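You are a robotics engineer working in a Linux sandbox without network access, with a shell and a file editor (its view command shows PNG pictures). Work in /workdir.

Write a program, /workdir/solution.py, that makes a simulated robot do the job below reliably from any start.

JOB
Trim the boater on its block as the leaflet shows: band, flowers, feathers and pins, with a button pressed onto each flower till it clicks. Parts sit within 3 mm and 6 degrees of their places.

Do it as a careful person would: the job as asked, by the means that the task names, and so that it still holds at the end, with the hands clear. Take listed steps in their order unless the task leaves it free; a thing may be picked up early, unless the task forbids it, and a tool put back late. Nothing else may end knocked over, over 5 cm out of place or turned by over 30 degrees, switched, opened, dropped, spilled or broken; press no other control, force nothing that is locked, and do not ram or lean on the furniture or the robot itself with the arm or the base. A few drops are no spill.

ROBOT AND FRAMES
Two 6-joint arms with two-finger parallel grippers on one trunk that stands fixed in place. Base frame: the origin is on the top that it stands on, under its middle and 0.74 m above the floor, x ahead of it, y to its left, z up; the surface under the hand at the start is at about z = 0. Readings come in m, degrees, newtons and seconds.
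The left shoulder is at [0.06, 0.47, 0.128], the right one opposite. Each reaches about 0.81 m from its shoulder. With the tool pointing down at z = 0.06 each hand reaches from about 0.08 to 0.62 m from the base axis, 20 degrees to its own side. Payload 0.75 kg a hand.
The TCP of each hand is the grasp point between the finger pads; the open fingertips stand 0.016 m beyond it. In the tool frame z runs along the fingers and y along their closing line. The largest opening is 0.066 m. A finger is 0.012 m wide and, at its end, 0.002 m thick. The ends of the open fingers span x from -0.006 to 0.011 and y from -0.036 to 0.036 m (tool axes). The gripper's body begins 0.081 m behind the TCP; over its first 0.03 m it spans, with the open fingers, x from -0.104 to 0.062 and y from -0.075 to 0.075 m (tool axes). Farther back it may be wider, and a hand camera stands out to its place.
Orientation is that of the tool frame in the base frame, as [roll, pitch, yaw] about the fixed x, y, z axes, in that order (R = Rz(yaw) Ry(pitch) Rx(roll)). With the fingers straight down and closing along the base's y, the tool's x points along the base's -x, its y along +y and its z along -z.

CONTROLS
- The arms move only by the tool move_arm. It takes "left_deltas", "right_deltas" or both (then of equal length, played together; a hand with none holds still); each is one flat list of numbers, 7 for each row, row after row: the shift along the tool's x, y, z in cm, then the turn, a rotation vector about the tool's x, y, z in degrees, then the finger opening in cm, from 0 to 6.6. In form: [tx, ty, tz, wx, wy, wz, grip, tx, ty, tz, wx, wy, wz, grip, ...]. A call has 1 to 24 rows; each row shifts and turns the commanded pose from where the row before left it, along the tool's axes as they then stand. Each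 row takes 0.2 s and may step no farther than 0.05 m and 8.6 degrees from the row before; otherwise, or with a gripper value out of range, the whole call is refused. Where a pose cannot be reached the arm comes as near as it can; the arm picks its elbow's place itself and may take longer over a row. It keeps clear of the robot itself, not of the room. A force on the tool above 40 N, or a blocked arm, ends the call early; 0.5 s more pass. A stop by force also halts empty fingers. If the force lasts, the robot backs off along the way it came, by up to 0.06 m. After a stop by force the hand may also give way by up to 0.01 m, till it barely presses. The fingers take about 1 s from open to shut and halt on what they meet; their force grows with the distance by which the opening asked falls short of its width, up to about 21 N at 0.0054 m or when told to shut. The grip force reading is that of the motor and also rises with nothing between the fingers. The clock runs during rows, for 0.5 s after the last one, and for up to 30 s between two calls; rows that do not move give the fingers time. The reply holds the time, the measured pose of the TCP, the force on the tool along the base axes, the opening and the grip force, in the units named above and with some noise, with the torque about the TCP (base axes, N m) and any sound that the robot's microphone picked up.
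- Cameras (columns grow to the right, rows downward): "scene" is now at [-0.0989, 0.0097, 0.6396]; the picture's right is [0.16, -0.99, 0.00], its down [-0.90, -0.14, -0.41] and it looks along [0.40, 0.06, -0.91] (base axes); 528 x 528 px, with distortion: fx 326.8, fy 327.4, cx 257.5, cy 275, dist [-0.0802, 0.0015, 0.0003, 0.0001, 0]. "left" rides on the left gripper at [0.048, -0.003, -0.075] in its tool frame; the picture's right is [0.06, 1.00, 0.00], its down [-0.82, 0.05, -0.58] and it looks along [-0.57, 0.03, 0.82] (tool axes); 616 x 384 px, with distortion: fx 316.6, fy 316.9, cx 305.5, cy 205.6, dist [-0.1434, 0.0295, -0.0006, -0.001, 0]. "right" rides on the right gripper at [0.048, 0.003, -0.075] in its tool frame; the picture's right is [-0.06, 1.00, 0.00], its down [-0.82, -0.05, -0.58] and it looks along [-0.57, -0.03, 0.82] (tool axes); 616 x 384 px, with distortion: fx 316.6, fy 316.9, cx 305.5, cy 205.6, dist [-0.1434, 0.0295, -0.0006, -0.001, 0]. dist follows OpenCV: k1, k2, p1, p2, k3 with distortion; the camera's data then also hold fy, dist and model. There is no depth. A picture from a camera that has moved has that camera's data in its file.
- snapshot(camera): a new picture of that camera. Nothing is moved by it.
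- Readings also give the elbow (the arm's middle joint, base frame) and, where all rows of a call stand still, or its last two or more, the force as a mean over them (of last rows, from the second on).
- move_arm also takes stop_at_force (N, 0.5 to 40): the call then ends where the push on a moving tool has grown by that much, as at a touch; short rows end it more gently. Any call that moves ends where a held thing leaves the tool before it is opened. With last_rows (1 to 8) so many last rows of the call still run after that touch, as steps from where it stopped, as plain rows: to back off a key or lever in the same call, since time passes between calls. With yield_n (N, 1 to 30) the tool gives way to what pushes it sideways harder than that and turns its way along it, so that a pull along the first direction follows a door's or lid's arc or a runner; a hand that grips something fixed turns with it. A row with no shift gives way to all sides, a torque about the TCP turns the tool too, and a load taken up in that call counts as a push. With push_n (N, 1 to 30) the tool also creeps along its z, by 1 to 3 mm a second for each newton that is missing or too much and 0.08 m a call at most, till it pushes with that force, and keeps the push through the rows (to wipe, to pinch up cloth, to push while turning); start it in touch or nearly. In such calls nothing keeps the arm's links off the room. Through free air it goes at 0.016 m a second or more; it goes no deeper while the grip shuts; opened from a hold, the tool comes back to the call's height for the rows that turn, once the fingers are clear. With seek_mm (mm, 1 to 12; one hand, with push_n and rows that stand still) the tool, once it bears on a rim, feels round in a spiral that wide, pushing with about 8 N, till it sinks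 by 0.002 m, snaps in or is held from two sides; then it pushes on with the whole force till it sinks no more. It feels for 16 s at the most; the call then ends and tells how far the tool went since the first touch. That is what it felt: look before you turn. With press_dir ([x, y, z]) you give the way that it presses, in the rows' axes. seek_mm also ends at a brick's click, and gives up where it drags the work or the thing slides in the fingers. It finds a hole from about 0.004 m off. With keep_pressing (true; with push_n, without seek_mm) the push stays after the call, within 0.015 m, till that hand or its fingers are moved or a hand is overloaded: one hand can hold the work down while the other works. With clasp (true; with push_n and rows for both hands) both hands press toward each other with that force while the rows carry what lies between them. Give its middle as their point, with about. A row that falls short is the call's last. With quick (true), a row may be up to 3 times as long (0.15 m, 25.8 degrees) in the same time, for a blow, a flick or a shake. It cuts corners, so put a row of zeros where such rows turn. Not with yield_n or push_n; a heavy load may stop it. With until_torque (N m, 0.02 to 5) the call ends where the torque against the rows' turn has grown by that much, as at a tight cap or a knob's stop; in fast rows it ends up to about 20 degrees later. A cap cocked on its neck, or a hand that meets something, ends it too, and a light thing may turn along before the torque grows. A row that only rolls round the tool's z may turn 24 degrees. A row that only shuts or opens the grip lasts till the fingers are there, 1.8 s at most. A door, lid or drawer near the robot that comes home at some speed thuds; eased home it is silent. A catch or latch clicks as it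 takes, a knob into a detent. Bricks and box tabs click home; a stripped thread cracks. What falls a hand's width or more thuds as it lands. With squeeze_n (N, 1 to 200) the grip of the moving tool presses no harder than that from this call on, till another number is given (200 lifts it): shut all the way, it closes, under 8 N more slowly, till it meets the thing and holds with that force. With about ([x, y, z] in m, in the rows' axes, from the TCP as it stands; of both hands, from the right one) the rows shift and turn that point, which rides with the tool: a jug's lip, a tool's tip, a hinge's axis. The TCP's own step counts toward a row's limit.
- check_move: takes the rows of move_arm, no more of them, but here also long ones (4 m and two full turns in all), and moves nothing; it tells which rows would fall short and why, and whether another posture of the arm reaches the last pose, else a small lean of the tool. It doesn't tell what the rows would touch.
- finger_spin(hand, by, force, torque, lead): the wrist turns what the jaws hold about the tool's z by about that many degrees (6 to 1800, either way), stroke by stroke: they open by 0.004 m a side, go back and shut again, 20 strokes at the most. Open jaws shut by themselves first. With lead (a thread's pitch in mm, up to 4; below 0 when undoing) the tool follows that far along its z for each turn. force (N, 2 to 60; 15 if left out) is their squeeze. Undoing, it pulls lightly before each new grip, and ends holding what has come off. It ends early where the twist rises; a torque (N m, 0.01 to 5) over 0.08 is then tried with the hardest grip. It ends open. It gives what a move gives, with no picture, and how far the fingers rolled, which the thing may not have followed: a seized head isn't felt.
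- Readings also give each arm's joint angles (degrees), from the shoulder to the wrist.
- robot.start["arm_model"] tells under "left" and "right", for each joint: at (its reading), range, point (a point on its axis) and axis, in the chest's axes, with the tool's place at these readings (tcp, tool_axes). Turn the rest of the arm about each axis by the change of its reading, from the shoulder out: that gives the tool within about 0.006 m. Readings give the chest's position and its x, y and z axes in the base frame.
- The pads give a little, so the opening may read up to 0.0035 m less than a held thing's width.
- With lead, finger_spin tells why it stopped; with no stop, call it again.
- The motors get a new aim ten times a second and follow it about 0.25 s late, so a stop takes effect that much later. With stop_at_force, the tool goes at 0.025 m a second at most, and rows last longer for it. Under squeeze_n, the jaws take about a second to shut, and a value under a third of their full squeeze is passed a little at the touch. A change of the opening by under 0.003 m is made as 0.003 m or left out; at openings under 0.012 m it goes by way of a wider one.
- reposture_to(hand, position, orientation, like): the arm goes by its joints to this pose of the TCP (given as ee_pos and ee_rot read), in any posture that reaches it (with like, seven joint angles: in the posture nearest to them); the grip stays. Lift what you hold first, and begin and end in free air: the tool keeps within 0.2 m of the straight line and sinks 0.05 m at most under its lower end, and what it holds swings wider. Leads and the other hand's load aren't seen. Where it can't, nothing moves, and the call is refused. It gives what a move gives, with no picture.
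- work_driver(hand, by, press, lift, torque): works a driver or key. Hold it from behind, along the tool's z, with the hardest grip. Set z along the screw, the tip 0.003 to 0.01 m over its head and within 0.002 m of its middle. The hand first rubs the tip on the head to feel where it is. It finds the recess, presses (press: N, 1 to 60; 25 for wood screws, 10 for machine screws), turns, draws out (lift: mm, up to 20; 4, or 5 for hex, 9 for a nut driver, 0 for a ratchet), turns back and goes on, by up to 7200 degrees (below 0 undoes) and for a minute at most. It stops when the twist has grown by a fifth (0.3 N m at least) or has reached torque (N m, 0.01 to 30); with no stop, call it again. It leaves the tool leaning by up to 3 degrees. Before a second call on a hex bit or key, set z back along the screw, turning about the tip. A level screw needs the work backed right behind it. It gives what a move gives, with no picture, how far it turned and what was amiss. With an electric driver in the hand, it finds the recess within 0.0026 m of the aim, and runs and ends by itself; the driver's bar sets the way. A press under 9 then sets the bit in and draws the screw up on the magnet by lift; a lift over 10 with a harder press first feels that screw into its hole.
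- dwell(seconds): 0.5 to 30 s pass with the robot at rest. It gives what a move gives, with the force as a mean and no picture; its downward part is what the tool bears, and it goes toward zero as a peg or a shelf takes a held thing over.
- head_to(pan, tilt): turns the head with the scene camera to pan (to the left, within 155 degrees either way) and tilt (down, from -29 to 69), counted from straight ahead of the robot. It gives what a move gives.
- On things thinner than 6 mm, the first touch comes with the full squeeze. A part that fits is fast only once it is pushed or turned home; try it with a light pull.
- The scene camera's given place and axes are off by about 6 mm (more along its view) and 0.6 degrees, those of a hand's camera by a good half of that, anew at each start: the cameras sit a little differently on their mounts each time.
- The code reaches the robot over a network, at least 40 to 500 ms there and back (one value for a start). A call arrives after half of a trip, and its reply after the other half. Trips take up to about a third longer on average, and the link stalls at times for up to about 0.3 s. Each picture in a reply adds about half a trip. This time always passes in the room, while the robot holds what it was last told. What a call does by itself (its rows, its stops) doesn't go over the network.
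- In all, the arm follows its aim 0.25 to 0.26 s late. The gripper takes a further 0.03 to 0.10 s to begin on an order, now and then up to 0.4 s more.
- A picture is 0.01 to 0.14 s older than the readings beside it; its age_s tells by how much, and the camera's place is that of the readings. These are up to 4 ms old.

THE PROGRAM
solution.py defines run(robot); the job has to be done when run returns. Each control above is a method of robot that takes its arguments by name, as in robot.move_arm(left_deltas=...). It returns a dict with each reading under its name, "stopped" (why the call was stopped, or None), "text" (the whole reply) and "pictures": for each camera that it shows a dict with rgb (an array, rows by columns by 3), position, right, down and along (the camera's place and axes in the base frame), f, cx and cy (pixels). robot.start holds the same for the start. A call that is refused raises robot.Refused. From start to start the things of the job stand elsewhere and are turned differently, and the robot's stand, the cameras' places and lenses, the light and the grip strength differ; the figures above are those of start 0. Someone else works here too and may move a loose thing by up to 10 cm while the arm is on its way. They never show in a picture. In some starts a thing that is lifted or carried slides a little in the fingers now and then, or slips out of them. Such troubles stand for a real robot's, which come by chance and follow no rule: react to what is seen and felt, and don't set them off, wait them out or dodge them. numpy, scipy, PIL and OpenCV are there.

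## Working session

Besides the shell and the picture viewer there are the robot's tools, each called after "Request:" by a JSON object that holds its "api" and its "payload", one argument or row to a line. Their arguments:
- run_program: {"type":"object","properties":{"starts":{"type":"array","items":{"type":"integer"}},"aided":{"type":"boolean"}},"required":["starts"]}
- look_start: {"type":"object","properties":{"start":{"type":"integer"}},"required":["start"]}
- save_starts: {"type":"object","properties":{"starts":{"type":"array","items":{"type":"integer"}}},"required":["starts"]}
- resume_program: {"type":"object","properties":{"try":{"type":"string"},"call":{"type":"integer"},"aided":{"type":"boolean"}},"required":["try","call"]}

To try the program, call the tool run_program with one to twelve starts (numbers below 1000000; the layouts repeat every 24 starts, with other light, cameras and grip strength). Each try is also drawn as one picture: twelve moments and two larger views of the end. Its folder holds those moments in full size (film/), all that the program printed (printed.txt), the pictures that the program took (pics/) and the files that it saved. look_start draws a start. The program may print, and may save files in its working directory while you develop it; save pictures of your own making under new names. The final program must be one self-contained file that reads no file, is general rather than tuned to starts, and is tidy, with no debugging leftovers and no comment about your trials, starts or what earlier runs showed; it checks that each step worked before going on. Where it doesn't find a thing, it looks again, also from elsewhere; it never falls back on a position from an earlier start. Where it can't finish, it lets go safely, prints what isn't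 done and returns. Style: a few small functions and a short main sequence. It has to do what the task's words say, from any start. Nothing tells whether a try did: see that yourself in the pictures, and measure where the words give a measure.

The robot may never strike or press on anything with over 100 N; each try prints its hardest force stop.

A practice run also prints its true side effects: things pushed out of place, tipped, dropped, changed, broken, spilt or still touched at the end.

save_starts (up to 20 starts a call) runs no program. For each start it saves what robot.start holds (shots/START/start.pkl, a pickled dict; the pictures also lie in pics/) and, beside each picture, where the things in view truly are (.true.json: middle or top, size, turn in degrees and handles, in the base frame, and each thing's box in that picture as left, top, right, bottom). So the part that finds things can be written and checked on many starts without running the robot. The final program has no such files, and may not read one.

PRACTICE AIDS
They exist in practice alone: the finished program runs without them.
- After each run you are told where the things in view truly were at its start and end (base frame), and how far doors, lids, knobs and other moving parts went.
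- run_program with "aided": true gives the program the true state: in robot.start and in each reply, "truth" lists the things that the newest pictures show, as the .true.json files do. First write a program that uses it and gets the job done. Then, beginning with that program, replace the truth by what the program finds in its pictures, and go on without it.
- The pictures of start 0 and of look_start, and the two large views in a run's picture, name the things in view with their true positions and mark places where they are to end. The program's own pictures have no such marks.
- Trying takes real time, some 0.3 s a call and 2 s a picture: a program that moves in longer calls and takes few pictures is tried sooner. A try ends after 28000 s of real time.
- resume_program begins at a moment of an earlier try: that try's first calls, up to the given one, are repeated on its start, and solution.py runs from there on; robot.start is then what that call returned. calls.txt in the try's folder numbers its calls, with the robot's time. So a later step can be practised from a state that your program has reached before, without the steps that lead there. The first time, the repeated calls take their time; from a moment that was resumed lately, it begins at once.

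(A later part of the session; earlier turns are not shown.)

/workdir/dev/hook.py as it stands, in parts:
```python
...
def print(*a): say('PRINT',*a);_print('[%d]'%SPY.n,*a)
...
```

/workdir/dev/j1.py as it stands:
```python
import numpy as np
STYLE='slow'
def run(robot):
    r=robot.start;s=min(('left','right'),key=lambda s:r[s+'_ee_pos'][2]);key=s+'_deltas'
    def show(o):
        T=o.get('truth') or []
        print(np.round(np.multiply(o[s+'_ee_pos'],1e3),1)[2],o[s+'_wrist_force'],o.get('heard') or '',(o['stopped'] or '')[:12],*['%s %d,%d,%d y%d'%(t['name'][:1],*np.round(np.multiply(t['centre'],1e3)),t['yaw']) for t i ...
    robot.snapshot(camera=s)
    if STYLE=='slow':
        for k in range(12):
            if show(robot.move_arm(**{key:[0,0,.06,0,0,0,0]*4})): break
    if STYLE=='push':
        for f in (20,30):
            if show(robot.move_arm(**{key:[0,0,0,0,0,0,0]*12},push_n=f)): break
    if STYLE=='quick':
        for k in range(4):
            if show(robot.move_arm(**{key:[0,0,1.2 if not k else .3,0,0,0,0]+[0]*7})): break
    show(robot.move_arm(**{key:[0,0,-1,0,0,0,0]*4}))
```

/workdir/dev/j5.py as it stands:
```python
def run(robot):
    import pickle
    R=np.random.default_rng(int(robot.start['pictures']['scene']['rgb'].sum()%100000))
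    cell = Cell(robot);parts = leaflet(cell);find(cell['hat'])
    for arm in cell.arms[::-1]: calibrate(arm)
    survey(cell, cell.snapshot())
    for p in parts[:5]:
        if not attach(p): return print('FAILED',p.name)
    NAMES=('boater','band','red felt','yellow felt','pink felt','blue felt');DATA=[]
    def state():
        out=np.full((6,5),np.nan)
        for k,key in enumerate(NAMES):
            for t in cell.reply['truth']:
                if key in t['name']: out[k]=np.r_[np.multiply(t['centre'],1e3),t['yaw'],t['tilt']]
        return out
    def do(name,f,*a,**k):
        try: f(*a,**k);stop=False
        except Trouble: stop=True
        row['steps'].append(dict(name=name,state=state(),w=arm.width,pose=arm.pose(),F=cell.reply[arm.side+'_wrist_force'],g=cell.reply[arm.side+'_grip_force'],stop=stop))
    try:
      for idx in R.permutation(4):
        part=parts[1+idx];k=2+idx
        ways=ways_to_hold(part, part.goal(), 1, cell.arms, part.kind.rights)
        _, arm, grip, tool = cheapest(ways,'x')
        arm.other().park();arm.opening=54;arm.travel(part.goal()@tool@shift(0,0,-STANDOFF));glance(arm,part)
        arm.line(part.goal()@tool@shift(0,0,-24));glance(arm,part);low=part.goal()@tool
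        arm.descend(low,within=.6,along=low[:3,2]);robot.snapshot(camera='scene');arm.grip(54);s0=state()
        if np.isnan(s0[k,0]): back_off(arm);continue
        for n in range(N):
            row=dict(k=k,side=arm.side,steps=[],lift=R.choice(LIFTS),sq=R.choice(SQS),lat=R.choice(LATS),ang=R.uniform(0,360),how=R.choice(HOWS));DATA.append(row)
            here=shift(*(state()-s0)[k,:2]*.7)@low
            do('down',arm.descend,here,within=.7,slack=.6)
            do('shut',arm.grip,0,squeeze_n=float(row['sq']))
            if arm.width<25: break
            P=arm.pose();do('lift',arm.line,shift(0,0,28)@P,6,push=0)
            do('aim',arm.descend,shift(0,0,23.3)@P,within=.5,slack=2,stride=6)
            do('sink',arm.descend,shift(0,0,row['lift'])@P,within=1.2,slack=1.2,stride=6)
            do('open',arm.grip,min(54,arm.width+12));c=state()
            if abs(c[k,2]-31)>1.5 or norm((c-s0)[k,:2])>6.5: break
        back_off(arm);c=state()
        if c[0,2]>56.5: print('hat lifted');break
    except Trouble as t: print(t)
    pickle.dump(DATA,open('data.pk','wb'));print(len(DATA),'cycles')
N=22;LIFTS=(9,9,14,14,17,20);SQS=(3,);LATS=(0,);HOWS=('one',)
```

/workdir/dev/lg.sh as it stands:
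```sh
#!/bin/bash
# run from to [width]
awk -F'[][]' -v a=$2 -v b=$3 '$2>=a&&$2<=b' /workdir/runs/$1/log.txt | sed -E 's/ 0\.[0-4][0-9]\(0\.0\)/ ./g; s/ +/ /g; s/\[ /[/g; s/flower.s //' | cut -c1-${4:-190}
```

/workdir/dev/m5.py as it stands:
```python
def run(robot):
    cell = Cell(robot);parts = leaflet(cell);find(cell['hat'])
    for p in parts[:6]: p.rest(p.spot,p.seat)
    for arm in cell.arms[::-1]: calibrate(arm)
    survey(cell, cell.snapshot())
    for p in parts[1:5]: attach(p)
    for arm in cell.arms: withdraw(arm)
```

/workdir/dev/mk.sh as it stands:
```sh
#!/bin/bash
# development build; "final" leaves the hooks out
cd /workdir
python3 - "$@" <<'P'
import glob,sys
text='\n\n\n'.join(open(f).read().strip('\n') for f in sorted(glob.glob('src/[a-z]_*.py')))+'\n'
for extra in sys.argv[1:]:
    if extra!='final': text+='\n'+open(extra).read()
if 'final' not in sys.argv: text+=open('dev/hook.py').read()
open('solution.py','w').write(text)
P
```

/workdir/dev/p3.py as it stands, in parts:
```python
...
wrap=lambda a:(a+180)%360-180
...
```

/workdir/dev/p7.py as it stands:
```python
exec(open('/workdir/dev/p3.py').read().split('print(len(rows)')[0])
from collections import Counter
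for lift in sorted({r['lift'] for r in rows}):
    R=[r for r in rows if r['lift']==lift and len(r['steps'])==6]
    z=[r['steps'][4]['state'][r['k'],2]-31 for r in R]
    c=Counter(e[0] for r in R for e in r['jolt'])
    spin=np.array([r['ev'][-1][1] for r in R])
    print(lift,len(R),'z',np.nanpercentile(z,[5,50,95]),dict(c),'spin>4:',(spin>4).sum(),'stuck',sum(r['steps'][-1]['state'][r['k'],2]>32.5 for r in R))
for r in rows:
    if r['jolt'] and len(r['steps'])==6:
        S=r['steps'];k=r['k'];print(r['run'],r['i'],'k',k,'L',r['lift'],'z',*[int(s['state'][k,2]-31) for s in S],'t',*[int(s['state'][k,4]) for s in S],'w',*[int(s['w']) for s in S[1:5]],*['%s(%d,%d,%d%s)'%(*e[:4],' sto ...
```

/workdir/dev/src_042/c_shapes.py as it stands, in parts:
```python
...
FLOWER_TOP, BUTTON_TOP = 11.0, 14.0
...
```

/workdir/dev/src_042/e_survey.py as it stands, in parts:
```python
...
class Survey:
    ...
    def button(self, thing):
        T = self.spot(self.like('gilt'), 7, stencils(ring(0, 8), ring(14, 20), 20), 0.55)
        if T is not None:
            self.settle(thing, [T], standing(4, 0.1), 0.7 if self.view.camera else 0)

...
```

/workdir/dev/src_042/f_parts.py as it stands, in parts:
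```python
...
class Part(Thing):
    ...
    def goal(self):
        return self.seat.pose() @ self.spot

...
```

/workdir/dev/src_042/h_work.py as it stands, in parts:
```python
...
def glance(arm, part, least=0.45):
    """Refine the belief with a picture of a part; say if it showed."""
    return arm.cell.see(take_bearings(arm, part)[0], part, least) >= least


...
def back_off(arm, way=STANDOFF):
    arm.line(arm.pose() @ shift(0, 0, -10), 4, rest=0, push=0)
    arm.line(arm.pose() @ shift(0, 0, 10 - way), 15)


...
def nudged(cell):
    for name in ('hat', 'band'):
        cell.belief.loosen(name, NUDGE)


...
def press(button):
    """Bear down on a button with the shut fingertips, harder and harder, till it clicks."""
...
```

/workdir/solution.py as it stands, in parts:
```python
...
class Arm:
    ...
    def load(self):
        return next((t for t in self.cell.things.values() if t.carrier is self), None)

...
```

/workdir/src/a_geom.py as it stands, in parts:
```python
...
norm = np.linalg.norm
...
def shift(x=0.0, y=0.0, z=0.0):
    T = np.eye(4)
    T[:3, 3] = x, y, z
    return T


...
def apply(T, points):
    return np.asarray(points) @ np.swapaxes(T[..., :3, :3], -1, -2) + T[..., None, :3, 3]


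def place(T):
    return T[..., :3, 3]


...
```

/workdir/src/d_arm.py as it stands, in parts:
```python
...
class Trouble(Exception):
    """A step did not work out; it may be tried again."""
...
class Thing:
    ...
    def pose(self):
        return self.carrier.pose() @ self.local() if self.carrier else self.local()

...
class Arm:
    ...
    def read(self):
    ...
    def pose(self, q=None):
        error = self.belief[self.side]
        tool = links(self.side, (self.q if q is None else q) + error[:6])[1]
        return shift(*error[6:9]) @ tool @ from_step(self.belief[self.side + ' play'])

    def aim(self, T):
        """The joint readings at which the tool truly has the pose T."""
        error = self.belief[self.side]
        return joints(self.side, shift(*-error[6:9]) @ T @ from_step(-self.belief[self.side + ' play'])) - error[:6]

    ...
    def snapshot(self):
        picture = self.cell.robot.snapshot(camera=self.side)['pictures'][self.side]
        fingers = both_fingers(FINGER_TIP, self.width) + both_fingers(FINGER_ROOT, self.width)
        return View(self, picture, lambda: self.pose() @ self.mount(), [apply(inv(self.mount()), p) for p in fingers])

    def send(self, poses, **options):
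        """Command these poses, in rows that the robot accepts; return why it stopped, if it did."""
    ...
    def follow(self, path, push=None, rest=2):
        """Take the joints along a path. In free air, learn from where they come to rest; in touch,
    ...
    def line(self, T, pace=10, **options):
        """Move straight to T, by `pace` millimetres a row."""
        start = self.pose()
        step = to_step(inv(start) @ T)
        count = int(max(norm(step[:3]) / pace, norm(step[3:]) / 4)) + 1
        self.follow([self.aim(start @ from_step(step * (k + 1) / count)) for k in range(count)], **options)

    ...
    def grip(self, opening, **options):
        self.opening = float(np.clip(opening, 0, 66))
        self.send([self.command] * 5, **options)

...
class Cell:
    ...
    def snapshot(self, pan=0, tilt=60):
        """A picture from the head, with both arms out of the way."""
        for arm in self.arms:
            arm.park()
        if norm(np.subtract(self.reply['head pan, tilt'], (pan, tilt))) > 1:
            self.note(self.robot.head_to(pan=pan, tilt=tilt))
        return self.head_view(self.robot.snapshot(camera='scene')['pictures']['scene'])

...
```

```bash
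cd /workdir && cat > dev/p8.py <<'P'
exec(open('/workdir/dev/p3.py').read().split('print(len(rows)')[0])
import cv2
PEG=np.array([(-60.6, 88.3), (-95.7, 34.2),(-95.7, -34.2), (-60.6, -88.3),(0,0)])
def hatpose(S,nom):
    P=np.vstack([S[2:,:2],S[:1,:2]]);ok=~np.isnan(P[:,0])&np.r_[abs(S[2:,2]-31)<18,True]
    if ok.sum()<3: return np.full(3,np.nan)
    A=np.zeros((ok.sum(),2,3));A[:,0,0]=A[:,1,1]=1;A[:,0,2]=-PEG[ok,1]*np.pi/180;A[:,1,2]=PEG[ok,0]*np.pi/180
    return np.linalg.lstsq(A.reshape(-1,3),(P[ok]-nom-PEG[ok]).ravel(),rcond=None)[0]
NOM={'300':(342,-30),'301':(292,-30)}
im=np.full((420,1260,3),255,np.uint8);R=np.random.default_rng(0);pts=[]
for r in rows:
    for S,e in zip(r['steps'],r['ev']):
        h=hatpose(S['state'],np.array(NOM.get(r['run'],(342,20))))
        if not np.isnan(h[0]): pts.append((e in r['jolt'] and not(e[4] and e[2]<3.5),h,wrap(S['state'][1,3]-S['state'][0,3]),e,r))
for j,h,b,e,r in sorted(pts,key=lambda p:p[0]):
    h=h+R.normal(0,.04,3)
    for k,(u,v) in enumerate(((h[0]*90,h[1]*90),(h[2]*55,h[1]*90),(h[2]*55,(b+R.normal(0,.15))*30))):
        if u==u and v==v: cv2.circle(im,(int(210+420*k+u),int(210-v)),(6 if max(e[1:3])>25 else 3) if j else 1,[(0,0,255),(0,170,200),(200,0,200),(255,0,0)][r['k']-2] if j else (150,150,150),-1)
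for k in range(3): cv2.drawMarker(im,(210+420*k,210),(0,0,0))
cv2.imwrite('/workdir/pics/a.png',im)
P
python3 dev/p8.py 048,049
```

```text
(no output)
```

View /workdir/pics/a.png

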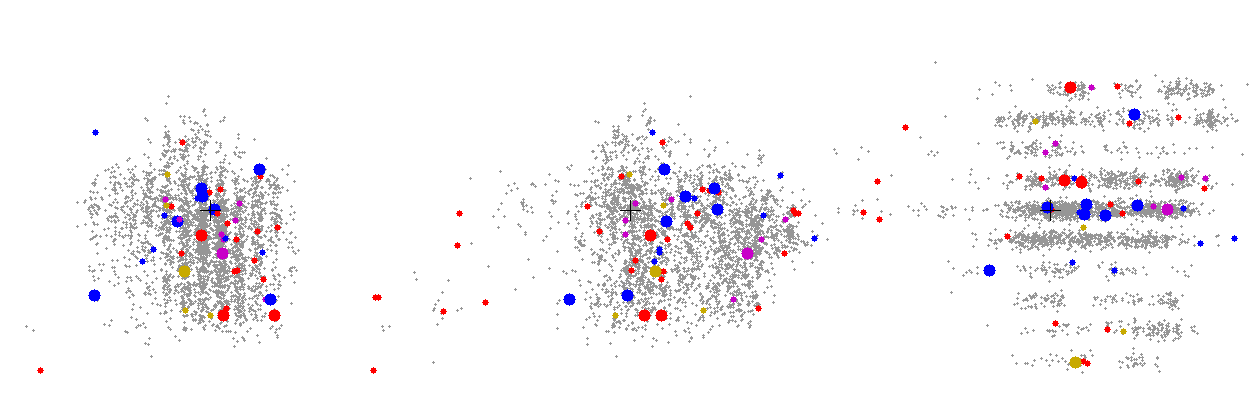

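```bash
cd /workdir && sed -i "s/^STYLE=.*/STYLE='quick'/" dev/j1.py && cp dev/j1.py solution.py && cat runs/041_start221/printed.txt; bash dev/lg.sh 040_start221 505 522 150; python3 - <<'P'
import pickle
d=pickle.load(open('/workdir/runs/040_start221/dump.pk','rb'))
for n,name,kw,o in d['log']:
    if 510<=n<=521: print(n,name,o.get('right_ee_pos'),o.get('right_wrist_force'),[round(x,2) for x in kw.get('right_deltas',[])[:3]],[(t['centre'],t['yaw']) for t in o.get('truth',[]) if 'red felt' in t['name']])
P
```

```text
76.5 [-1.1, -2.7, -1.1]   r 235,60,31 y-152
76.6 [2.2, 9.4, 1.7]   r 235,60,31 y-152
74.3 [1.5, 4.5, 1.5]   r 235,60,31 y-152
73.7 [2.4, 9.6, 7.7]   r 235,60,31 y-152
73.6 [3.0, 9.4, 10.1]   r 235,60,31 y-152
73.3 [1.6, 4.9, 8.1]   r 234,61,31 y55
73.3 [-4.7, -13.5, 5.6]   r 234,61,31 y55
73.3 [-0.2, 3.0, 14.3]   r 234,61,31 y55
73.3 [-2.3, -9.0, 12.2]   r 234,61,31 y55
73.3 [-1.0, 2.1, 17.6]   r 234,61,31 y55
73.5 [-0.5, 0.0, 19.5]   r 235,61,31 y55
73.5 [-5.4, -13.7, 17.6]   r 235,61,31 y55
88.2 [-3.4, -11.0, -2.5]   r 235,61,31 y55
[512] descend left 0.1 [-0.2 0.7 -0.1 0.1 -0.5 0. ] [-2.9, -6.9, -1.5]
[519] !! move_arm stopped in row 3 (right hand): the force on the tool passed its limit at 40 N (the reading
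[519] PRINT the right arm was stopped: stopped in row 3 (right hand): the force on the tool passed its limit at 40 N (the readings are from after the 
510 move_arm [0.232, 0.0691, 0.0755] [-1.3, -5.6, -2.0] [-0.09, -0.05, 0.0] [([0.235, 0.06, 0.031], -152.0)]
511 move_arm [0.2325, 0.0713, 0.0758] [1.8, 5.4, 0.3] [-0.09, 0.05, 0.0] [([0.235, 0.06, 0.031], -152.0)]
512 move_arm [0.231, 0.0702, 0.0764] [-2.9, -6.9, -1.5] [0.17, 0.1, -0.0] [([0.235, 0.06, 0.031], -152.0)]
513 move_arm [0.2312, 0.07, 0.0731] [-5.5, -16.2, 3.0] [0.19, -0.08, 1.52] [([0.235, 0.06, 0.031], -152.0)]
514 move_arm [0.231, 0.0702, 0.073] [-1.0, 1.3, 11.2] [0.23, 0.02, 0.65] [([0.235, 0.06, 0.031], -152.0)]
515 move_arm [0.2315, 0.07, 0.073] [-1.8, -3.2, 11.8] [0.33, 0.05, 0.42] [([0.229, 0.058, 0.031], -154.0)]
516 move_arm [0.2315, 0.0695, 0.073] [2.6, 10.3, 17.2] [0.16, 0.01, 0.3] [([0.227, 0.057, 0.031], -153.0)]
517 move_arm [0.2313, 0.0696, 0.0729] [-5.0, -12.6, 21.8] [0.18, 0.03, 1.6] [([0.225, 0.056, 0.031], -154.0)]
518 move_arm [0.2318, 0.0697, 0.0725] [-1.3, -0.2, 27.9] [0.21, 0.03, 0.77] [([0.222, 0.054, 0.031], -154.0)]
519 move_arm [0.234, 0.0701, 0.0722] [-0.3, 1.9, 0.3] [0.18, 0.08, 0.68] [([0.221, 0.05, 0.031], -143.0)]
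520 move_arm [0.2324, 0.0695, 0.1608] [-2.8, -10.9, -3.4] [-0.15, -0.09, -1.11] [([0.221, 0.05, 0.031], -143.0)]
521 move_arm [0.2883, -0.4585, 0.2995] [5.5, 0.3, 4.4] [1.83, -2.36, -2.15] [([0.221, 0.05, 0.031], -143.0)]
```

Request:
{"api": "resume_program", "payload": {
  "try": "040_start221",
  "call": 512,
  "aided": true
}}

```text
start 221: the program ran to its end; ended at 1059 s after 6 calls; force stops 0; side effects: none; picture: runs/050_start221/film.png
truly, at the start (base frame, m): navy hat band middle [0.146, 0.231, 0.013], turned 163.0 degrees; green feather middle [0.365, 0.338, 0.07], turned -92.0 degrees; pearl hat pin middle [0.361, 0.238, 0.038], turned -92.0 degrees; purple feather middle [0.364, 0.288, 0.07], turned -92.0 degrees; pearl hat pin middle [0.359, 0.188, 0.038], turned -92.0 degrees; red felt flower middle [0.076, -0.186, 0.006], turned 145.0 degrees; yellow felt flower middle [0.27, -0.364, 0.006], turned 85.0 degrees; pink felt flower middle [0.316, -0.256, 0.006], turned 61.0 degrees; blue felt flower middle [0.122, -0.349, 0.006], turned 109.0 degrees; gilt press button middle [0.197, -0.212, 0.007], turned -17.0 degrees; gilt press button middle [0.394, -0.231, 0.007], turned -145.0 degrees; gilt press button middle [0.242, -0.205, 0.007], turned 99.0 degrees; gilt press button middle [0.151, -0.205, 0.007], turned -12.0 degrees; plain boater middle [0.292, -0.03, 0.055], turned -90.0 degrees; leaflet middle [0.543, -0.256, 0.133], turned -93.0 degrees; feather holder middle [0.361, 0.263, 0.014], turned -92.0 degrees
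truly, at the end (base frame, m): navy hat band middle [0.292, -0.033, 0.038], turned -92.0 degrees; green feather middle [0.365, 0.338, 0.07], turned -92.0 degrees; pearl hat pin middle [0.361, 0.238, 0.038], turned -92.0 degrees; purple feather middle [0.364, 0.288, 0.07], turned -92.0 degrees; pearl hat pin middle [0.359, 0.188, 0.038], turned -92.0 degrees; red felt flower middle [0.235, 0.06, 0.031], turned -152.0 degrees; yellow felt flower middle [0.197, 0.007, 0.031], turned 27.0 degrees; pink felt flower middle [0.196, -0.062, 0.031], turned 146.0 degrees; blue felt flower middle [0.23, -0.117, 0.031], turned -91.0 degrees; gilt press button middle [0.234, 0.06, 0.045], turned 13.0 degrees; gilt press button middle [0.394, -0.231, 0.007], turned -145.0 degrees; gilt press button middle [0.242, -0.205, 0.007], turned 99.0 degrees; gilt press button middle [0.151, -0.205, 0.007], turned -12.0 degrees; plain boater middle [0.293, -0.03, 0.055], turned -91.0 degrees; feather holder middle [0.361, 0.263, 0.014], turned -92.0 degrees; leaflet middle [0.526, 0.26, 0.133], turned 90.0 degrees
73.4 [2.6, 9.7, 10.2]   r 235,60,31 y-152
73.4 [1.0, 4.5, 10.0]   r 235,60,31 y-152
73.4 [1.5, 5.4, 13.4]   r 235,60,31 y-152
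73.4 [0.6, 4.4, 16.1]   r 235,60,31 y-152
89.7 [-1.6, -5.3, -2.9]   r 235,60,31 y-152
```

```bash
cd /workdir && python3 - <<'P'
s=open('dev/j5.py').read()
s=s.replace("for p in parts[:5]:","for p in parts[:6]:")
s=s.replace("""    try:
      for idx in R.permutation(4):
""","""    PR=[];button=parts[5];arm=min(cell.arms,key=lambda a:a.pose()[2,3]);glance(arm,button);top=arm.pose()
    tip=place(shift(3,0,16));over=shift(*(place(button.goal())+(0,0,BUTTON_TOP)-apply(top,[tip])[0]))@top
    robot.snapshot(camera='scene')
    for n in range(NP):
        row=dict(k=2,side=arm.side,steps=[],how=R.choice(['stairs','pulse','pulse','hold']));PR.append(row)
        do('down',arm.descend,shift(0,0,3)@over,tip,within=1.5);q=arm.aim(over);up=arm.aim(shift(0,0,8)@over)
        if row['how']=='stairs':
            for f in range(5,26,5): do('p%d'%f,arm.follow,[q],push=f)
        if row['how']=='hold':
            do('p',arm.follow,[q],push=15);do('h',arm.follow,[q],push=15,rest=23);do('h',arm.follow,[q],push=15,rest=23)
        if row['how']=='pulse':
            def pulse():
                poses=[];send=arm.send;arm.send=lambda p,**k:poses.extend(p)
                arm.follow([q],push=25,rest=2);arm.follow([q],push=0,rest=0);arm.send=send
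                if send(poses): raise Trouble('stop')
            do('pulse',pulse)
        do('up',arm.line,shift(0,0,8)@over,push=0);c=state()
        if c[0,2]>56.5 or norm((c-PR[0]['steps'][0]['state'])[2,:2])>6: print('press jolt');break
    pickle.dump(PR,open('press.pk','wb'));arm.line(shift(0,0,50)@arm.pose(),push=0);nudged(cell)
    try:
      for idx in 1+R.permutation(3):
""")
s=s.replace("N=22;LIFTS=(9,9,14,14,17,20)","NP=60;N=22;LIFTS=(17,19)")
s=s.replace("P=arm.pose();do('lift'","P=shift(*R.normal(0,.4,2))@arm.pose();do('lift'")
s=s.replace("        back_off(arm);c=state()\n","        arm.grip(54);do('back',back_off,arm);row['steps'].pop();c=state()\n")
open('dev/j6.py','w').write(s)
P
dev/mk.sh final dev/j6.py
```

```text
(no output)
```

Request:
{"api": "run_program", "payload": {
  "starts": [111,139,221,303,304,306,307],
  "aided": true
}}

```text
start 111: the program ran to its end; ended at 2846 s after 1456 calls; force stops 0; side effects: none; picture: runs/051_start111/film.png
truly, at the start (base frame, m): navy hat band middle [0.138, 0.273, 0.013], turned -167.0 degrees; green feather middle [0.424, 0.365, 0.07], turned -89.0 degrees; pearl hat pin middle [0.424, 0.265, 0.038], turned -89.0 degrees; purple feather middle [0.425, 0.315, 0.07], turned -89.0 degrees; pearl hat pin middle [0.425, 0.215, 0.038], turned -89.0 degrees; red felt flower middle [0.346, -0.28, 0.006], turned -20.0 degrees; yellow felt flower middle [0.386, -0.155, 0.006], turned -178.0 degrees; pink felt flower middle [0.189, 0.12, 0.006], turned 53.0 degrees; blue felt flower middle [0.09, -0.089, 0.006], turned 14.0 degrees; gilt press button middle [0.327, -0.188, 0.007], turned -102.0 degrees; gilt press button middle [0.181, -0.073, 0.007], turned -16.0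 degrees; gilt press button middle [0.278, -0.284, 0.007], turned 3.0 degrees; gilt press button middle [0.421, -0.27, 0.007], turned 8.0 degrees; plain boater middle [0.342, 0.02, 0.055], turned -90.0 degrees; feather holder middle [0.424, 0.29, 0.014], turned -89.0 degrees; leaflet middle [0.593, -0.191, 0.133], turned -92.0 degrees
truly, at the end (base frame, m): navy hat band middle [0.343, 0.016, 0.038], turned -90.0 degrees; green feather middle [0.424, 0.365, 0.07], turned -89.0 degrees; pearl hat pin middle [0.424, 0.265, 0.038], turned -89.0 degrees; purple feather middle [0.425, 0.315, 0.07], turned -89.0 degrees; pearl hat pin middle [0.425, 0.215, 0.038], turned -89.0 degrees; red felt flower middle [0.281, 0.108, 0.031], turned 90.0 degrees; yellow felt flower middle [0.246, 0.053, 0.031], turned -105.0 degrees; pink felt flower middle [0.247, -0.015, 0.031], turned 5.0 degrees; blue felt flower middle [0.285, -0.072, 0.033], turned 7.0 degrees; gilt press button middle [0.281, 0.107, 0.044], turned -11.0 degrees; gilt press button middle [0.181, -0.073, 0.007], turned -16.0 degrees; gilt press button middle [0.278, -0.284, 0.007], turned 3.0 degrees; gilt press button middle [0.421, -0.27, 0.007], turned 8.0 degrees; plain boater middle [0.342, 0.019, 0.055], turned -90.0 degrees; leaflet middle [0.593, -0.191, 0.133], turned -92.0 degrees; short brim piece middle [0.34, -0.39, 0.012], turned 90.0 degrees
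63 cycles

start 139: the program ran to its end; ended at 1586 s after 981 calls; force stops 0; side effects: none; picture: runs/051_start139/film.png
truly, at the start (base frame, m): navy hat band middle [0.275, 0.395, 0.013], turned -70.0 degrees; green feather middle [0.433, 0.386, 0.07], turned -90.0 degrees; pearl hat pin middle [0.431, 0.286, 0.038], turned -90.0 degrees; purple feather middle [0.433, 0.336, 0.07], turned -90.0 degrees; pearl hat pin middle [0.431, 0.236, 0.038], turned -90.0 degrees; red felt flower middle [0.045, -0.115, 0.006], turned 106.0 degrees; yellow felt flower middle [0.429, -0.132, 0.006], turned -88.0 degrees; pink felt flower middle [0.102, -0.251, 0.006], turned 29.0 degrees; blue felt flower middle [0.282, -0.175, 0.006], turned -7.0 degrees; gilt press button middle [0.193, 0.015, 0.007], turned -53.0 degrees; gilt press button middle [0.39, -0.234, 0.007], turned -68.0 degrees; gilt press button middle [0.336, -0.29, 0.007], turned -115.0 degrees; gilt press button middle [0.433, -0.284, 0.007], turned 1.0 degrees; plain boater middle [0.342, 0.02, 0.055], turned -90.0 degrees; feather holder middle [0.431, 0.311, 0.014], turned -90.0 degrees; leaflet middle [0.576, 0.31, 0.133], turned 90.0 degrees
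truly, at the end (base frame, m): navy hat band middle [0.342, 0.016, 0.038], turned -90.0 degrees; green feather middle [0.433, 0.386, 0.07], turned -90.0 degrees; pearl hat pin middle [0.431, 0.286, 0.038], turned -90.0 degrees; purple feather middle [0.433, 0.336, 0.07], turned -90.0 degrees; pearl hat pin middle [0.431, 0.236, 0.038], turned -90.0 degrees; red felt flower middle [0.284, 0.11, 0.031], turned 26.0 degrees; yellow felt flower middle [0.247, 0.058, 0.031], turned 8.0 degrees; pink felt flower middle [0.245, -0.011, 0.031], turned 94.0 degrees; blue felt flower middle [0.288, -0.069, 0.031], turned -18.0 degrees; gilt press button middle [0.284, 0.11, 0.043], turned -82.0 degrees; gilt press button middle [0.39, -0.234, 0.007], turned -68.0 degrees; gilt press button middle [0.336, -0.29, 0.007], turned -115.0 degrees; gilt press button middle [0.433, -0.284, 0.007], turned 1.0 degrees; plain boater middle [0.342, 0.02, 0.055], turned -92.0 degrees; leaflet middle [0.589, -0.16, 0.133], turned -90.0 degrees; short brim piece middle [0.34, -0.39, 0.012], turned 90.0 degrees
the band is not where it was; trying again
26 cycles

start 221: the program ran to its end; ended at 1338 s after 546 calls; force stops 0; side effects: none; picture: runs/051_start221/film.png
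truly, at the start (base frame, m): navy hat band middle [0.146, 0.231, 0.013], turned 163.0 degrees; green feather middle [0.365, 0.338, 0.07], turned -92.0 degrees; pearl hat pin middle [0.361, 0.238, 0.038], turned -92.0 degrees; purple feather middle [0.364, 0.288, 0.07], turned -92.0 degrees; pearl hat pin middle [0.359, 0.188, 0.038], turned -92.0 degrees; red felt flower middle [0.076, -0.186, 0.006], turned 145.0 degrees; yellow felt flower middle [0.27, -0.364, 0.006], turned 85.0 degrees; pink felt flower middle [0.316, -0.256, 0.006], turned 61.0 degrees; blue felt flower middle [0.122, -0.349, 0.006], turned 109.0 degrees; gilt press button middle [0.197, -0.212, 0.007], turned -17.0 degrees; gilt press button middle [0.394, -0.231, 0.007], turned -145.0 degrees; gilt press button middle [0.242, -0.205, 0.007], turned 99.0 degrees; gilt press button middle [0.151, -0.205, 0.007], turned -12.0 degrees; plain boater middle [0.292, -0.03, 0.055], turned -90.0 degrees; leaflet middle [0.543, -0.256, 0.133], turned -93.0 degrees; feather holder middle [0.361, 0.263, 0.014], turned -92.0 degrees
truly, at the end (base frame, m): navy hat band middle [0.291, -0.034, 0.043], turned -91.0 degrees; green feather middle [0.365, 0.338, 0.07], turned -92.0 degrees; pearl hat pin middle [0.361, 0.238, 0.038], turned -92.0 degrees; purple feather middle [0.364, 0.288, 0.07], turned -92.0 degrees; pearl hat pin middle [0.359, 0.188, 0.038], turned -92.0 degrees; red felt flower middle [0.22, 0.049, 0.029], turned -135.0 degrees; yellow felt flower middle [0.195, 0.005, 0.039], turned 150.0 degrees; pink felt flower middle [0.232, 0.058, 0.051], turned 73.0 degrees; blue felt flower middle [0.231, -0.119, 0.035], turned -89.0 degrees; gilt press button middle [0.222, 0.082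, 0.043], turned 115.0 degrees; gilt press button middle [0.394, -0.231, 0.007], turned -145.0 degrees; gilt press button middle [0.242, -0.205, 0.007], turned 99.0 degrees; gilt press button middle [0.151, -0.205, 0.007], turned -12.0 degrees; plain boater middle [0.292, -0.031, 0.06], turned -90.0 degrees; feather holder middle [0.361, 0.263, 0.014], turned -92.0 degrees; leaflet middle [0.543, -0.256, 0.133], turned -93.0 degrees
the red flower's button is not where it was; trying again
the red flower is not where it was; trying again
the red flower is not where it was; trying again
the red flower is not where it was; trying again
the red flower is not where it was; trying again
the red flower is not where it was; trying again
the red flower is not where it was; trying again
the red flower is not where it was; trying again
the red flower is not where it was; trying again
FAILED red flower's button

start 303: the program ran to its end; ended at 2241 s after 1244 calls; force stops 0; side effects: none; picture: runs/051_start303/film.png
truly, at the start (base frame, m): navy hat band middle [0.138, 0.273, 0.013], turned -167.0 degrees; green feather middle [0.424, 0.365, 0.07], turned -89.0 degrees; pearl hat pin middle [0.424, 0.265, 0.038], turned -89.0 degrees; purple feather middle [0.425, 0.315, 0.07], turned -89.0 degrees; pearl hat pin middle [0.425, 0.215, 0.038], turned -89.0 degrees; red felt flower middle [0.346, -0.28, 0.006], turned -20.0 degrees; yellow felt flower middle [0.386, -0.155, 0.006], turned -178.0 degrees; pink felt flower middle [0.189, 0.12, 0.006], turned 53.0 degrees; blue felt flower middle [0.09, -0.089, 0.006], turned 14.0 degrees; gilt press button middle [0.327, -0.188, 0.007], turned -102.0 degrees; gilt press button middle [0.181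, -0.073, 0.007], turned -16.0 degrees; gilt press button middle [0.278, -0.284, 0.007], turned 3.0 degrees; gilt press button middle [0.421, -0.27, 0.007], turned 8.0 degrees; plain boater middle [0.342, 0.02, 0.055], turned -90.0 degrees; feather holder middle [0.424, 0.29, 0.014], turned -89.0 degrees; leaflet middle [0.593, -0.191, 0.133], turned -92.0 degrees
truly, at the end (base frame, m): navy hat band middle [0.342, 0.016, 0.038], turned -94.0 degrees; green feather middle [0.424, 0.365, 0.07], turned -89.0 degrees; pearl hat pin middle [0.424, 0.265, 0.038], turned -89.0 degrees; purple feather middle [0.425, 0.315, 0.07], turned -89.0 degrees; pearl hat pin middle [0.425, 0.215, 0.038], turned -89.0 degrees; red felt flower middle [0.285, 0.111, 0.031], turned -92.0 degrees; yellow felt flower middle [0.248, 0.059, 0.031], turned -122.0 degrees; pink felt flower middle [0.245, -0.01, 0.031], turned -58.0 degrees; blue felt flower middle [0.278, -0.066, 0.031], turned 159.0 degrees; gilt press button middle [0.327, -0.188, 0.007], turned -102.0 degrees; gilt press button middle [0.285, 0.111, 0.044], turned 46.0 degrees; gilt press button middle [0.278, -0.284, 0.007], turned 3.0 degrees; gilt press button middle [0.421, -0.27, 0.007], turned 8.0 degrees; plain boater middle [0.342, 0.02, 0.055], turned -92.0 degrees; short brim piece middle [0.34, -0.39, 0.012], turned 90.0 degrees; leaflet middle [0.593, -0.191, 0.133], turned -92.0 degrees
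the red flower is not where it was; trying again
44 cycles

start 304: the program ran to its end; ended at 1910 s after 1010 calls; force stops 0; side effects: none; picture: runs/051_start304/film.png
truly, at the start (base frame, m): navy hat band middle [0.191, 0.291, 0.013], turned 30.0 degrees; green feather middle [0.421, 0.385, 0.07], turned -90.0 degrees; pearl hat pin middle [0.42, 0.285, 0.038], turned -90.0 degrees; purple feather middle [0.421, 0.335, 0.07], turned -90.0 degrees; pearl hat pin middle [0.42, 0.235, 0.038], turned -90.0 degrees; red felt flower middle [0.192, -0.011, 0.006], turned -152.0 degrees; yellow felt flower middle [0.094, -0.294, 0.006], turned 39.0 degrees; pink felt flower middle [0.182, -0.224, 0.006], turned 63.0 degrees; blue felt flower middle [0.422, -0.291, 0.006], turned -64.0 degrees; gilt press button middle [0.432, 0.145, 0.007], turned 86.0 degrees; gilt press button middle [0.407, -0.211, 0.007], turned 167.0 degrees; gilt press button middle [0.332, -0.134, 0.007], turned 40.0 degrees; gilt press button middle [0.239, -0.167, 0.007], turned -165.0 degrees; plain boater middle [0.342, 0.02, 0.055], turned -90.0 degrees; feather holder middle [0.42, 0.31, 0.014], turned -90.0 degrees; leaflet middle [0.588, -0.153, 0.133], turned -90.0 degrees
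truly, at the end (base frame, m): navy hat band middle [0.341, 0.016, 0.038], turned -90.0 degrees; green feather middle [0.421, 0.385, 0.07], turned -90.0 degrees; pearl hat pin middle [0.42, 0.285, 0.038], turned -90.0 degrees; purple feather middle [0.421, 0.335, 0.07], turned -90.0 degrees; pearl hat pin middle [0.42, 0.235, 0.038], turned -90.0 degrees; red felt flower middle [0.281, 0.109, 0.031], turned -34.0 degrees; yellow felt flower middle [0.246, 0.055, 0.031], turned 75.0 degrees; pink felt flower middle [0.245, -0.012, 0.031], turned 153.0 degrees; blue felt flower middle [0.279, -0.068, 0.031], turned -18.0 degrees; gilt press button middle [0.432, 0.145, 0.007], turned 86.0 degrees; gilt press button middle [0.407, -0.211, 0.007], turned 167.0 degrees; gilt press button middle [0.282, 0.109, 0.044], turned 99.0 degrees; gilt press button middle [0.239, -0.167, 0.007], turned -165.0 degrees; plain boater middle [0.341, 0.02, 0.055], turned -91.0 degrees; leaflet middle [0.588, -0.153, 0.133], turned -90.0 degrees; short brim piece middle [0.34, -0.39, 0.012], turned 90.0 degrees
26 cycles

start 306: the program ran to its end; ended at 2726 s after 1536 calls; force stops 1, the hardest at 51 N; side effects: none; picture: runs/051_start306/film.png
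truly, at the start (base frame, m): navy hat band middle [0.247, 0.316, 0.013], turned 76.0 degrees; green feather middle [0.432, 0.385, 0.07], turned -90.0 degrees; pearl hat pin middle [0.43, 0.285, 0.038], turned -90.0 degrees; purple feather middle [0.432, 0.335, 0.07], turned -90.0 degrees; pearl hat pin middle [0.43, 0.235, 0.038], turned -90.0 degrees; red felt flower middle [0.256, -0.173, 0.006], turned -156.0 degrees; yellow felt flower middle [0.343, -0.306, 0.006], turned -102.0 degrees; pink felt flower middle [0.125, 0.005, 0.006], turned -105.0 degrees; blue felt flower middle [0.24, -0.268, 0.006], turned -50.0 degrees; gilt press button middle [0.339, -0.237, 0.007], turned -164.0 degrees; gilt press button middle [0.435, -0.15, 0.007], turned -95.0 degrees; gilt press button middle [0.403, -0.307, 0.007], turned -8.0 degrees; gilt press button middle [0.066, -0.133, 0.007], turned 92.0 degrees; plain boater middle [0.342, 0.02, 0.055], turned -90.0 degrees; feather holder middle [0.43, 0.31, 0.014], turned -90.0 degrees; leaflet middle [0.594, -0.143, 0.133], turned -89.0 degrees
truly, at the end (base frame, m): navy hat band middle [0.342, 0.015, 0.038], turned -89.0 degrees; green feather middle [0.432, 0.385, 0.07], turned -90.0 degrees; pearl hat pin middle [0.43, 0.285, 0.038], turned -90.0 degrees; purple feather middle [0.432, 0.335, 0.07], turned -90.0 degrees; pearl hat pin middle [0.43, 0.235, 0.038], turned -90.0 degrees; red felt flower middle [0.28, 0.108, 0.031], turned -86.0 degrees; yellow felt flower middle [0.246, 0.053, 0.031], turned -134.0 degrees; pink felt flower middle [0.246, -0.016, 0.031], turned -75.0 degrees; blue felt flower middle [0.282, -0.07, 0.031], turned -73.0 degrees; gilt press button middle [0.281, 0.107, 0.044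], turned -99.0 degrees; gilt press button middle [0.435, -0.15, 0.007], turned -95.0 degrees; gilt press button middle [0.066, -0.133, 0.007], turned 92.0 degrees; plain boater middle [0.342, 0.019, 0.055], turned -90.0 degrees; leaflet middle [0.594, -0.143, 0.133], turned -89.0 degrees; short brim piece middle [0.34, -0.39, 0.012], turned 90.0 degrees; feather holder middle [0.43, 0.31, 0.014], turned -90.0 degrees
66 cycles

start 307: the program ran to its end; ended at 2500 s after 1250 calls; force stops 2, the hardest at 40 N; side effects: none; picture: runs/051_start307/film.png
truly, at the start (base frame, m): navy hat band middle [0.275, 0.395, 0.013], turned -70.0 degrees; green feather middle [0.433, 0.386, 0.07], turned -90.0 degrees; pearl hat pin middle [0.431, 0.286, 0.038], turned -90.0 degrees; purple feather middle [0.433, 0.336, 0.07], turned -90.0 degrees; pearl hat pin middle [0.431, 0.236, 0.038], turned -90.0 degrees; red felt flower middle [0.045, -0.115, 0.006], turned 106.0 degrees; yellow felt flower middle [0.429, -0.132, 0.006], turned -88.0 degrees; pink felt flower middle [0.102, -0.251, 0.006], turned 29.0 degrees; blue felt flower middle [0.282, -0.175, 0.006], turned -7.0 degrees; gilt press button middle [0.193, 0.015, 0.007], turned -53.0 degrees; gilt press button middle [0.39, -0.234, 0.007], turned -68.0 degrees; gilt press button middle [0.336, -0.29, 0.007], turned -115.0 degrees; gilt press button middle [0.433, -0.284, 0.007], turned 1.0 degrees; plain boater middle [0.342, 0.02, 0.055], turned -90.0 degrees; feather holder middle [0.431, 0.311, 0.014], turned -90.0 degrees; leaflet middle [0.589, -0.16, 0.133], turned -90.0 degrees
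truly, at the end (base frame, m): navy hat band middle [0.343, 0.015, 0.038], turned -88.0 degrees; green feather middle [0.433, 0.386, 0.07], turned -90.0 degrees; pearl hat pin middle [0.431, 0.286, 0.038], turned -90.0 degrees; purple feather middle [0.433, 0.336, 0.07], turned -90.0 degrees; pearl hat pin middle [0.431, 0.236, 0.038], turned -90.0 degrees; red felt flower middle [0.277, 0.105, 0.031], turned 152.0 degrees; yellow felt flower middle [0.245, 0.049, 0.031], turned -27.0 degrees; pink felt flower middle [0.246, -0.015, 0.045], turned 94.0 degrees; blue felt flower middle [0.285, -0.072, 0.031], turned 31.0 degrees; gilt press button middle [0.278, 0.106, 0.044], turned -83.0 degrees; gilt press button middle [0.39, -0.234, 0.007], turned -68.0 degrees; gilt press button middle [0.336, -0.29, 0.007], turned -115.0 degrees; gilt press button middle [0.433, -0.284, 0.007], turned 1.0 degrees; plain boater middle [0.342, 0.02, 0.055], turned -88.0 degrees; leaflet middle [0.589, -0.16, 0.133], turned -90.0 degrees; feather holder middle [0.431, 0.311, 0.014], turned -90.0 degrees
45 cycles
```

```bash
cd /workdir && cat > dev/p9.py <<'P'
import pickle,glob,sys,numpy as np,warnings
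warnings.simplefilter('ignore')
wrap=lambda a:(a+180)%360-180
from collections import Counter
tot=Counter();ev=Counter()
for run in sorted(glob.glob('/workdir/runs/%s_*'%sys.argv[1])):
    try: D=pickle.load(open(run+'/press.pk','rb'))
    except: continue
    last=None;txt=[];F={}
    for i,r in enumerate(D):
        tot[r['how']]+=1;hit=False
        for s in r['steps']:
            if last is not None:
                d=s['state']-last;y=abs(wrap(d[2:,3]))
                if np.nanmax(y)>2.5 or np.nanmax(abs(d[2:,2]))>1.5: txt.append('%d:%s(%s)'%(i,s['name'],','.join('%d'%v for v in np.nan_to_num(y))));hit=True
            last=s['state'];F.setdefault(s['name'],[]).append(s['F'][2])
        ev[r['how']]+=hit
    print(run[-3:],D[0]['side'],len(D),*txt,{k:round(np.median(v)) for k,v in F.items() if k in('p25','h')})
print(tot,ev)
P
python3 dev/p9.py 051; python3 dev/p7.py 051
```

```text
111 left 60 {'p25': 20, 'h': 14}
139 left 60 7:up(4,8,0,2) 12:h(0,0,0,44) {'h': 15, 'p25': 22}
303 left 60 13:p25(1,1,1,5) {'p25': 20, 'h': 15}
304 left 60 19:up(5,0,0,0) {'p25': 18, 'h': 14}
306 left 60 {'p25': 20, 'h': 15}
307 left 60 {'h': 14, 'p25': 23}
Counter({np.str_('pulse'): 174, np.str_('stairs'): 99, np.str_('hold'): 87}) Counter({np.str_('stairs'): 3, np.str_('hold'): 1, np.str_('pulse'): 0})
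17 126 z [15.25 17.   18.  ] {'open': 3, 'lift': 1, 'shut': 1} spin>4: 9 stuck 0
19 142 z [16.05 19.   20.  ] {'open': 3, 'lift': 5, 'aim': 3, 'shut': 2} spin>4: 19 stuck 3
111 18 k 4 L 19 z 0 0 24 24 18 0 t 0 0 0 0 0 0 w 36 37 37 37 open(23,0,0)
111 45 k 5 L 19 z 0 0 25 19 17 0 t 0 0 4 4 4 0 w 39 39 39 39 lift(0,1,12) aim(0,0,12)
111 50 k 5 L 17 z 0 0 23 17 13 0 t 0 0 0 0 1 0 w 37 37 37 37 open(54,1,0)
139 13 k 3 L 19 z 0 0 25 24 18 0 t 0 0 0 1 1 0 w 41 41 41 41 open(22,0,0)
139 24 k 5 L 17 z 0 0 0 0 0 0 t 1 1 1 1 1 1 w 30 9 0 0 lift(1,0,0 stop)
303 10 k 3 L 19 z 0 0 28 20 20 0 t 0 0 0 0 0 0 w 38 38 38 38 shut(0,3,14)
303 25 k 3 L 19 z 0 0 26 22 18 0 t 0 0 0 0 1 0 w 38 38 38 38 lift(0,7,0)
303 28 k 3 L 17 z 0 0 26 20 17 0 t 0 0 0 0 0 0 w 35 36 36 36 open(15,0,0)
303 40 k 5 L 19 z 0 0 26 19 19 0 t 0 0 4 4 4 0 w 38 38 38 38 lift(5,0,12) aim(0,0,12) open(32,0,0)
303 43 k 5 L 17 z 0 0 27 22 17 0 t 0 0 1 1 1 0 w 38 38 38 38 open(26,14,0)
304 23 k 5 L 17 z 0 0 28 22 17 0 t 0 0 0 1 0 0 w 40 40 40 40 shut(3,7,14)
306 8 k 4 L 19 z 0 4 26 24 22 0 t 0 4 2 2 3 0 w 41 38 38 38 shut(10,58,0)
306 62 k 5 L 19 z 0 0 24 22 18 0 t 0 0 4 3 4 0 w 38 38 38 38 lift(1,0,11) aim(0,0,11)
307 1 k 3 L 19 z 0 0 0 0 0 0 t 0 0 0 0 0 0 w 41 17 0 0 lift(0,1,0 stop)
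```

```bash
cd /workdir && ls && ls dev | head -100 && cat dev/mk.sh && wc -l src/*.py
```

```text
__pycache__
dev
pics
runs
shots
solution.py
src
start0
b1.py
b2.py
ba1.py
ba2.pkl
ba2.py
base0.py
c1.py
c2.py
c3.py
data.py
e1.py
e2.py
e3.py
e4.py
e5.py
edge.py
f1.py
f2.py
f3.py
f4.py
f5.py
f6.py
f7.py
fing.py
fingers.pk
fingers2.pk
g1.py
hook.py
j1.py
j2.py
j3.py
j4.py
j5.py
j6.py
k1.py
k2.py
k3.py
kfit.py
kfit2.py
kin.py
kq.py
lg.sh
lib.py
m1.py
m2.py
m3.py
m4.py
m5.py
mk.sh
mont.py
p1.py
p2.py
p3.py
p4.py
p5.py
p6.py
p7.py
p8.py
p9.py
plot.py
probe.pk
rec.py
s0.py
s1.py
s1.sh
s10.py
s11.py
s12.py
s13.py
s2.py
s3.py
s4.py
s5.py
s6.py
s7.py
s8.py
s9.py
src_030
src_031
src_033
src_037
src_042
sub.py
t1.py
t10.py
t11.py
t12.py
t13.py
t14.py
t15.py
t16.py
t17.py
t18.py
t19.py
t2.py
t20.py
t21.py
t22.py
t3.py
t30.py
#!/bin/bash
# development build; "final" leaves the hooks out
cd /workdir
python3 - "$@" <<'P'
import glob,sys
text='\n\n\n'.join(open(f).read().strip('\n') for f in sorted(glob.glob('src/[a-z]_*.py')))+'\n'
for extra in sys.argv[1:]:
    if extra!='final': text+='\n'+open(extra).read()
if 'final' not in sys.argv: text+=open('dev/hook.py').read()
open('solution.py','w').write(text)
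P
  110 src/a_geom.py
  219 src/b_vision.py
  148 src/c_shapes.py
  341 src/d_arm.py
  195 src/e_survey.py
  156 src/f_parts.py
  130 src/f_strays.py
  143 src/g_plan.py
  496 src/h_work.py
 1938 total
```

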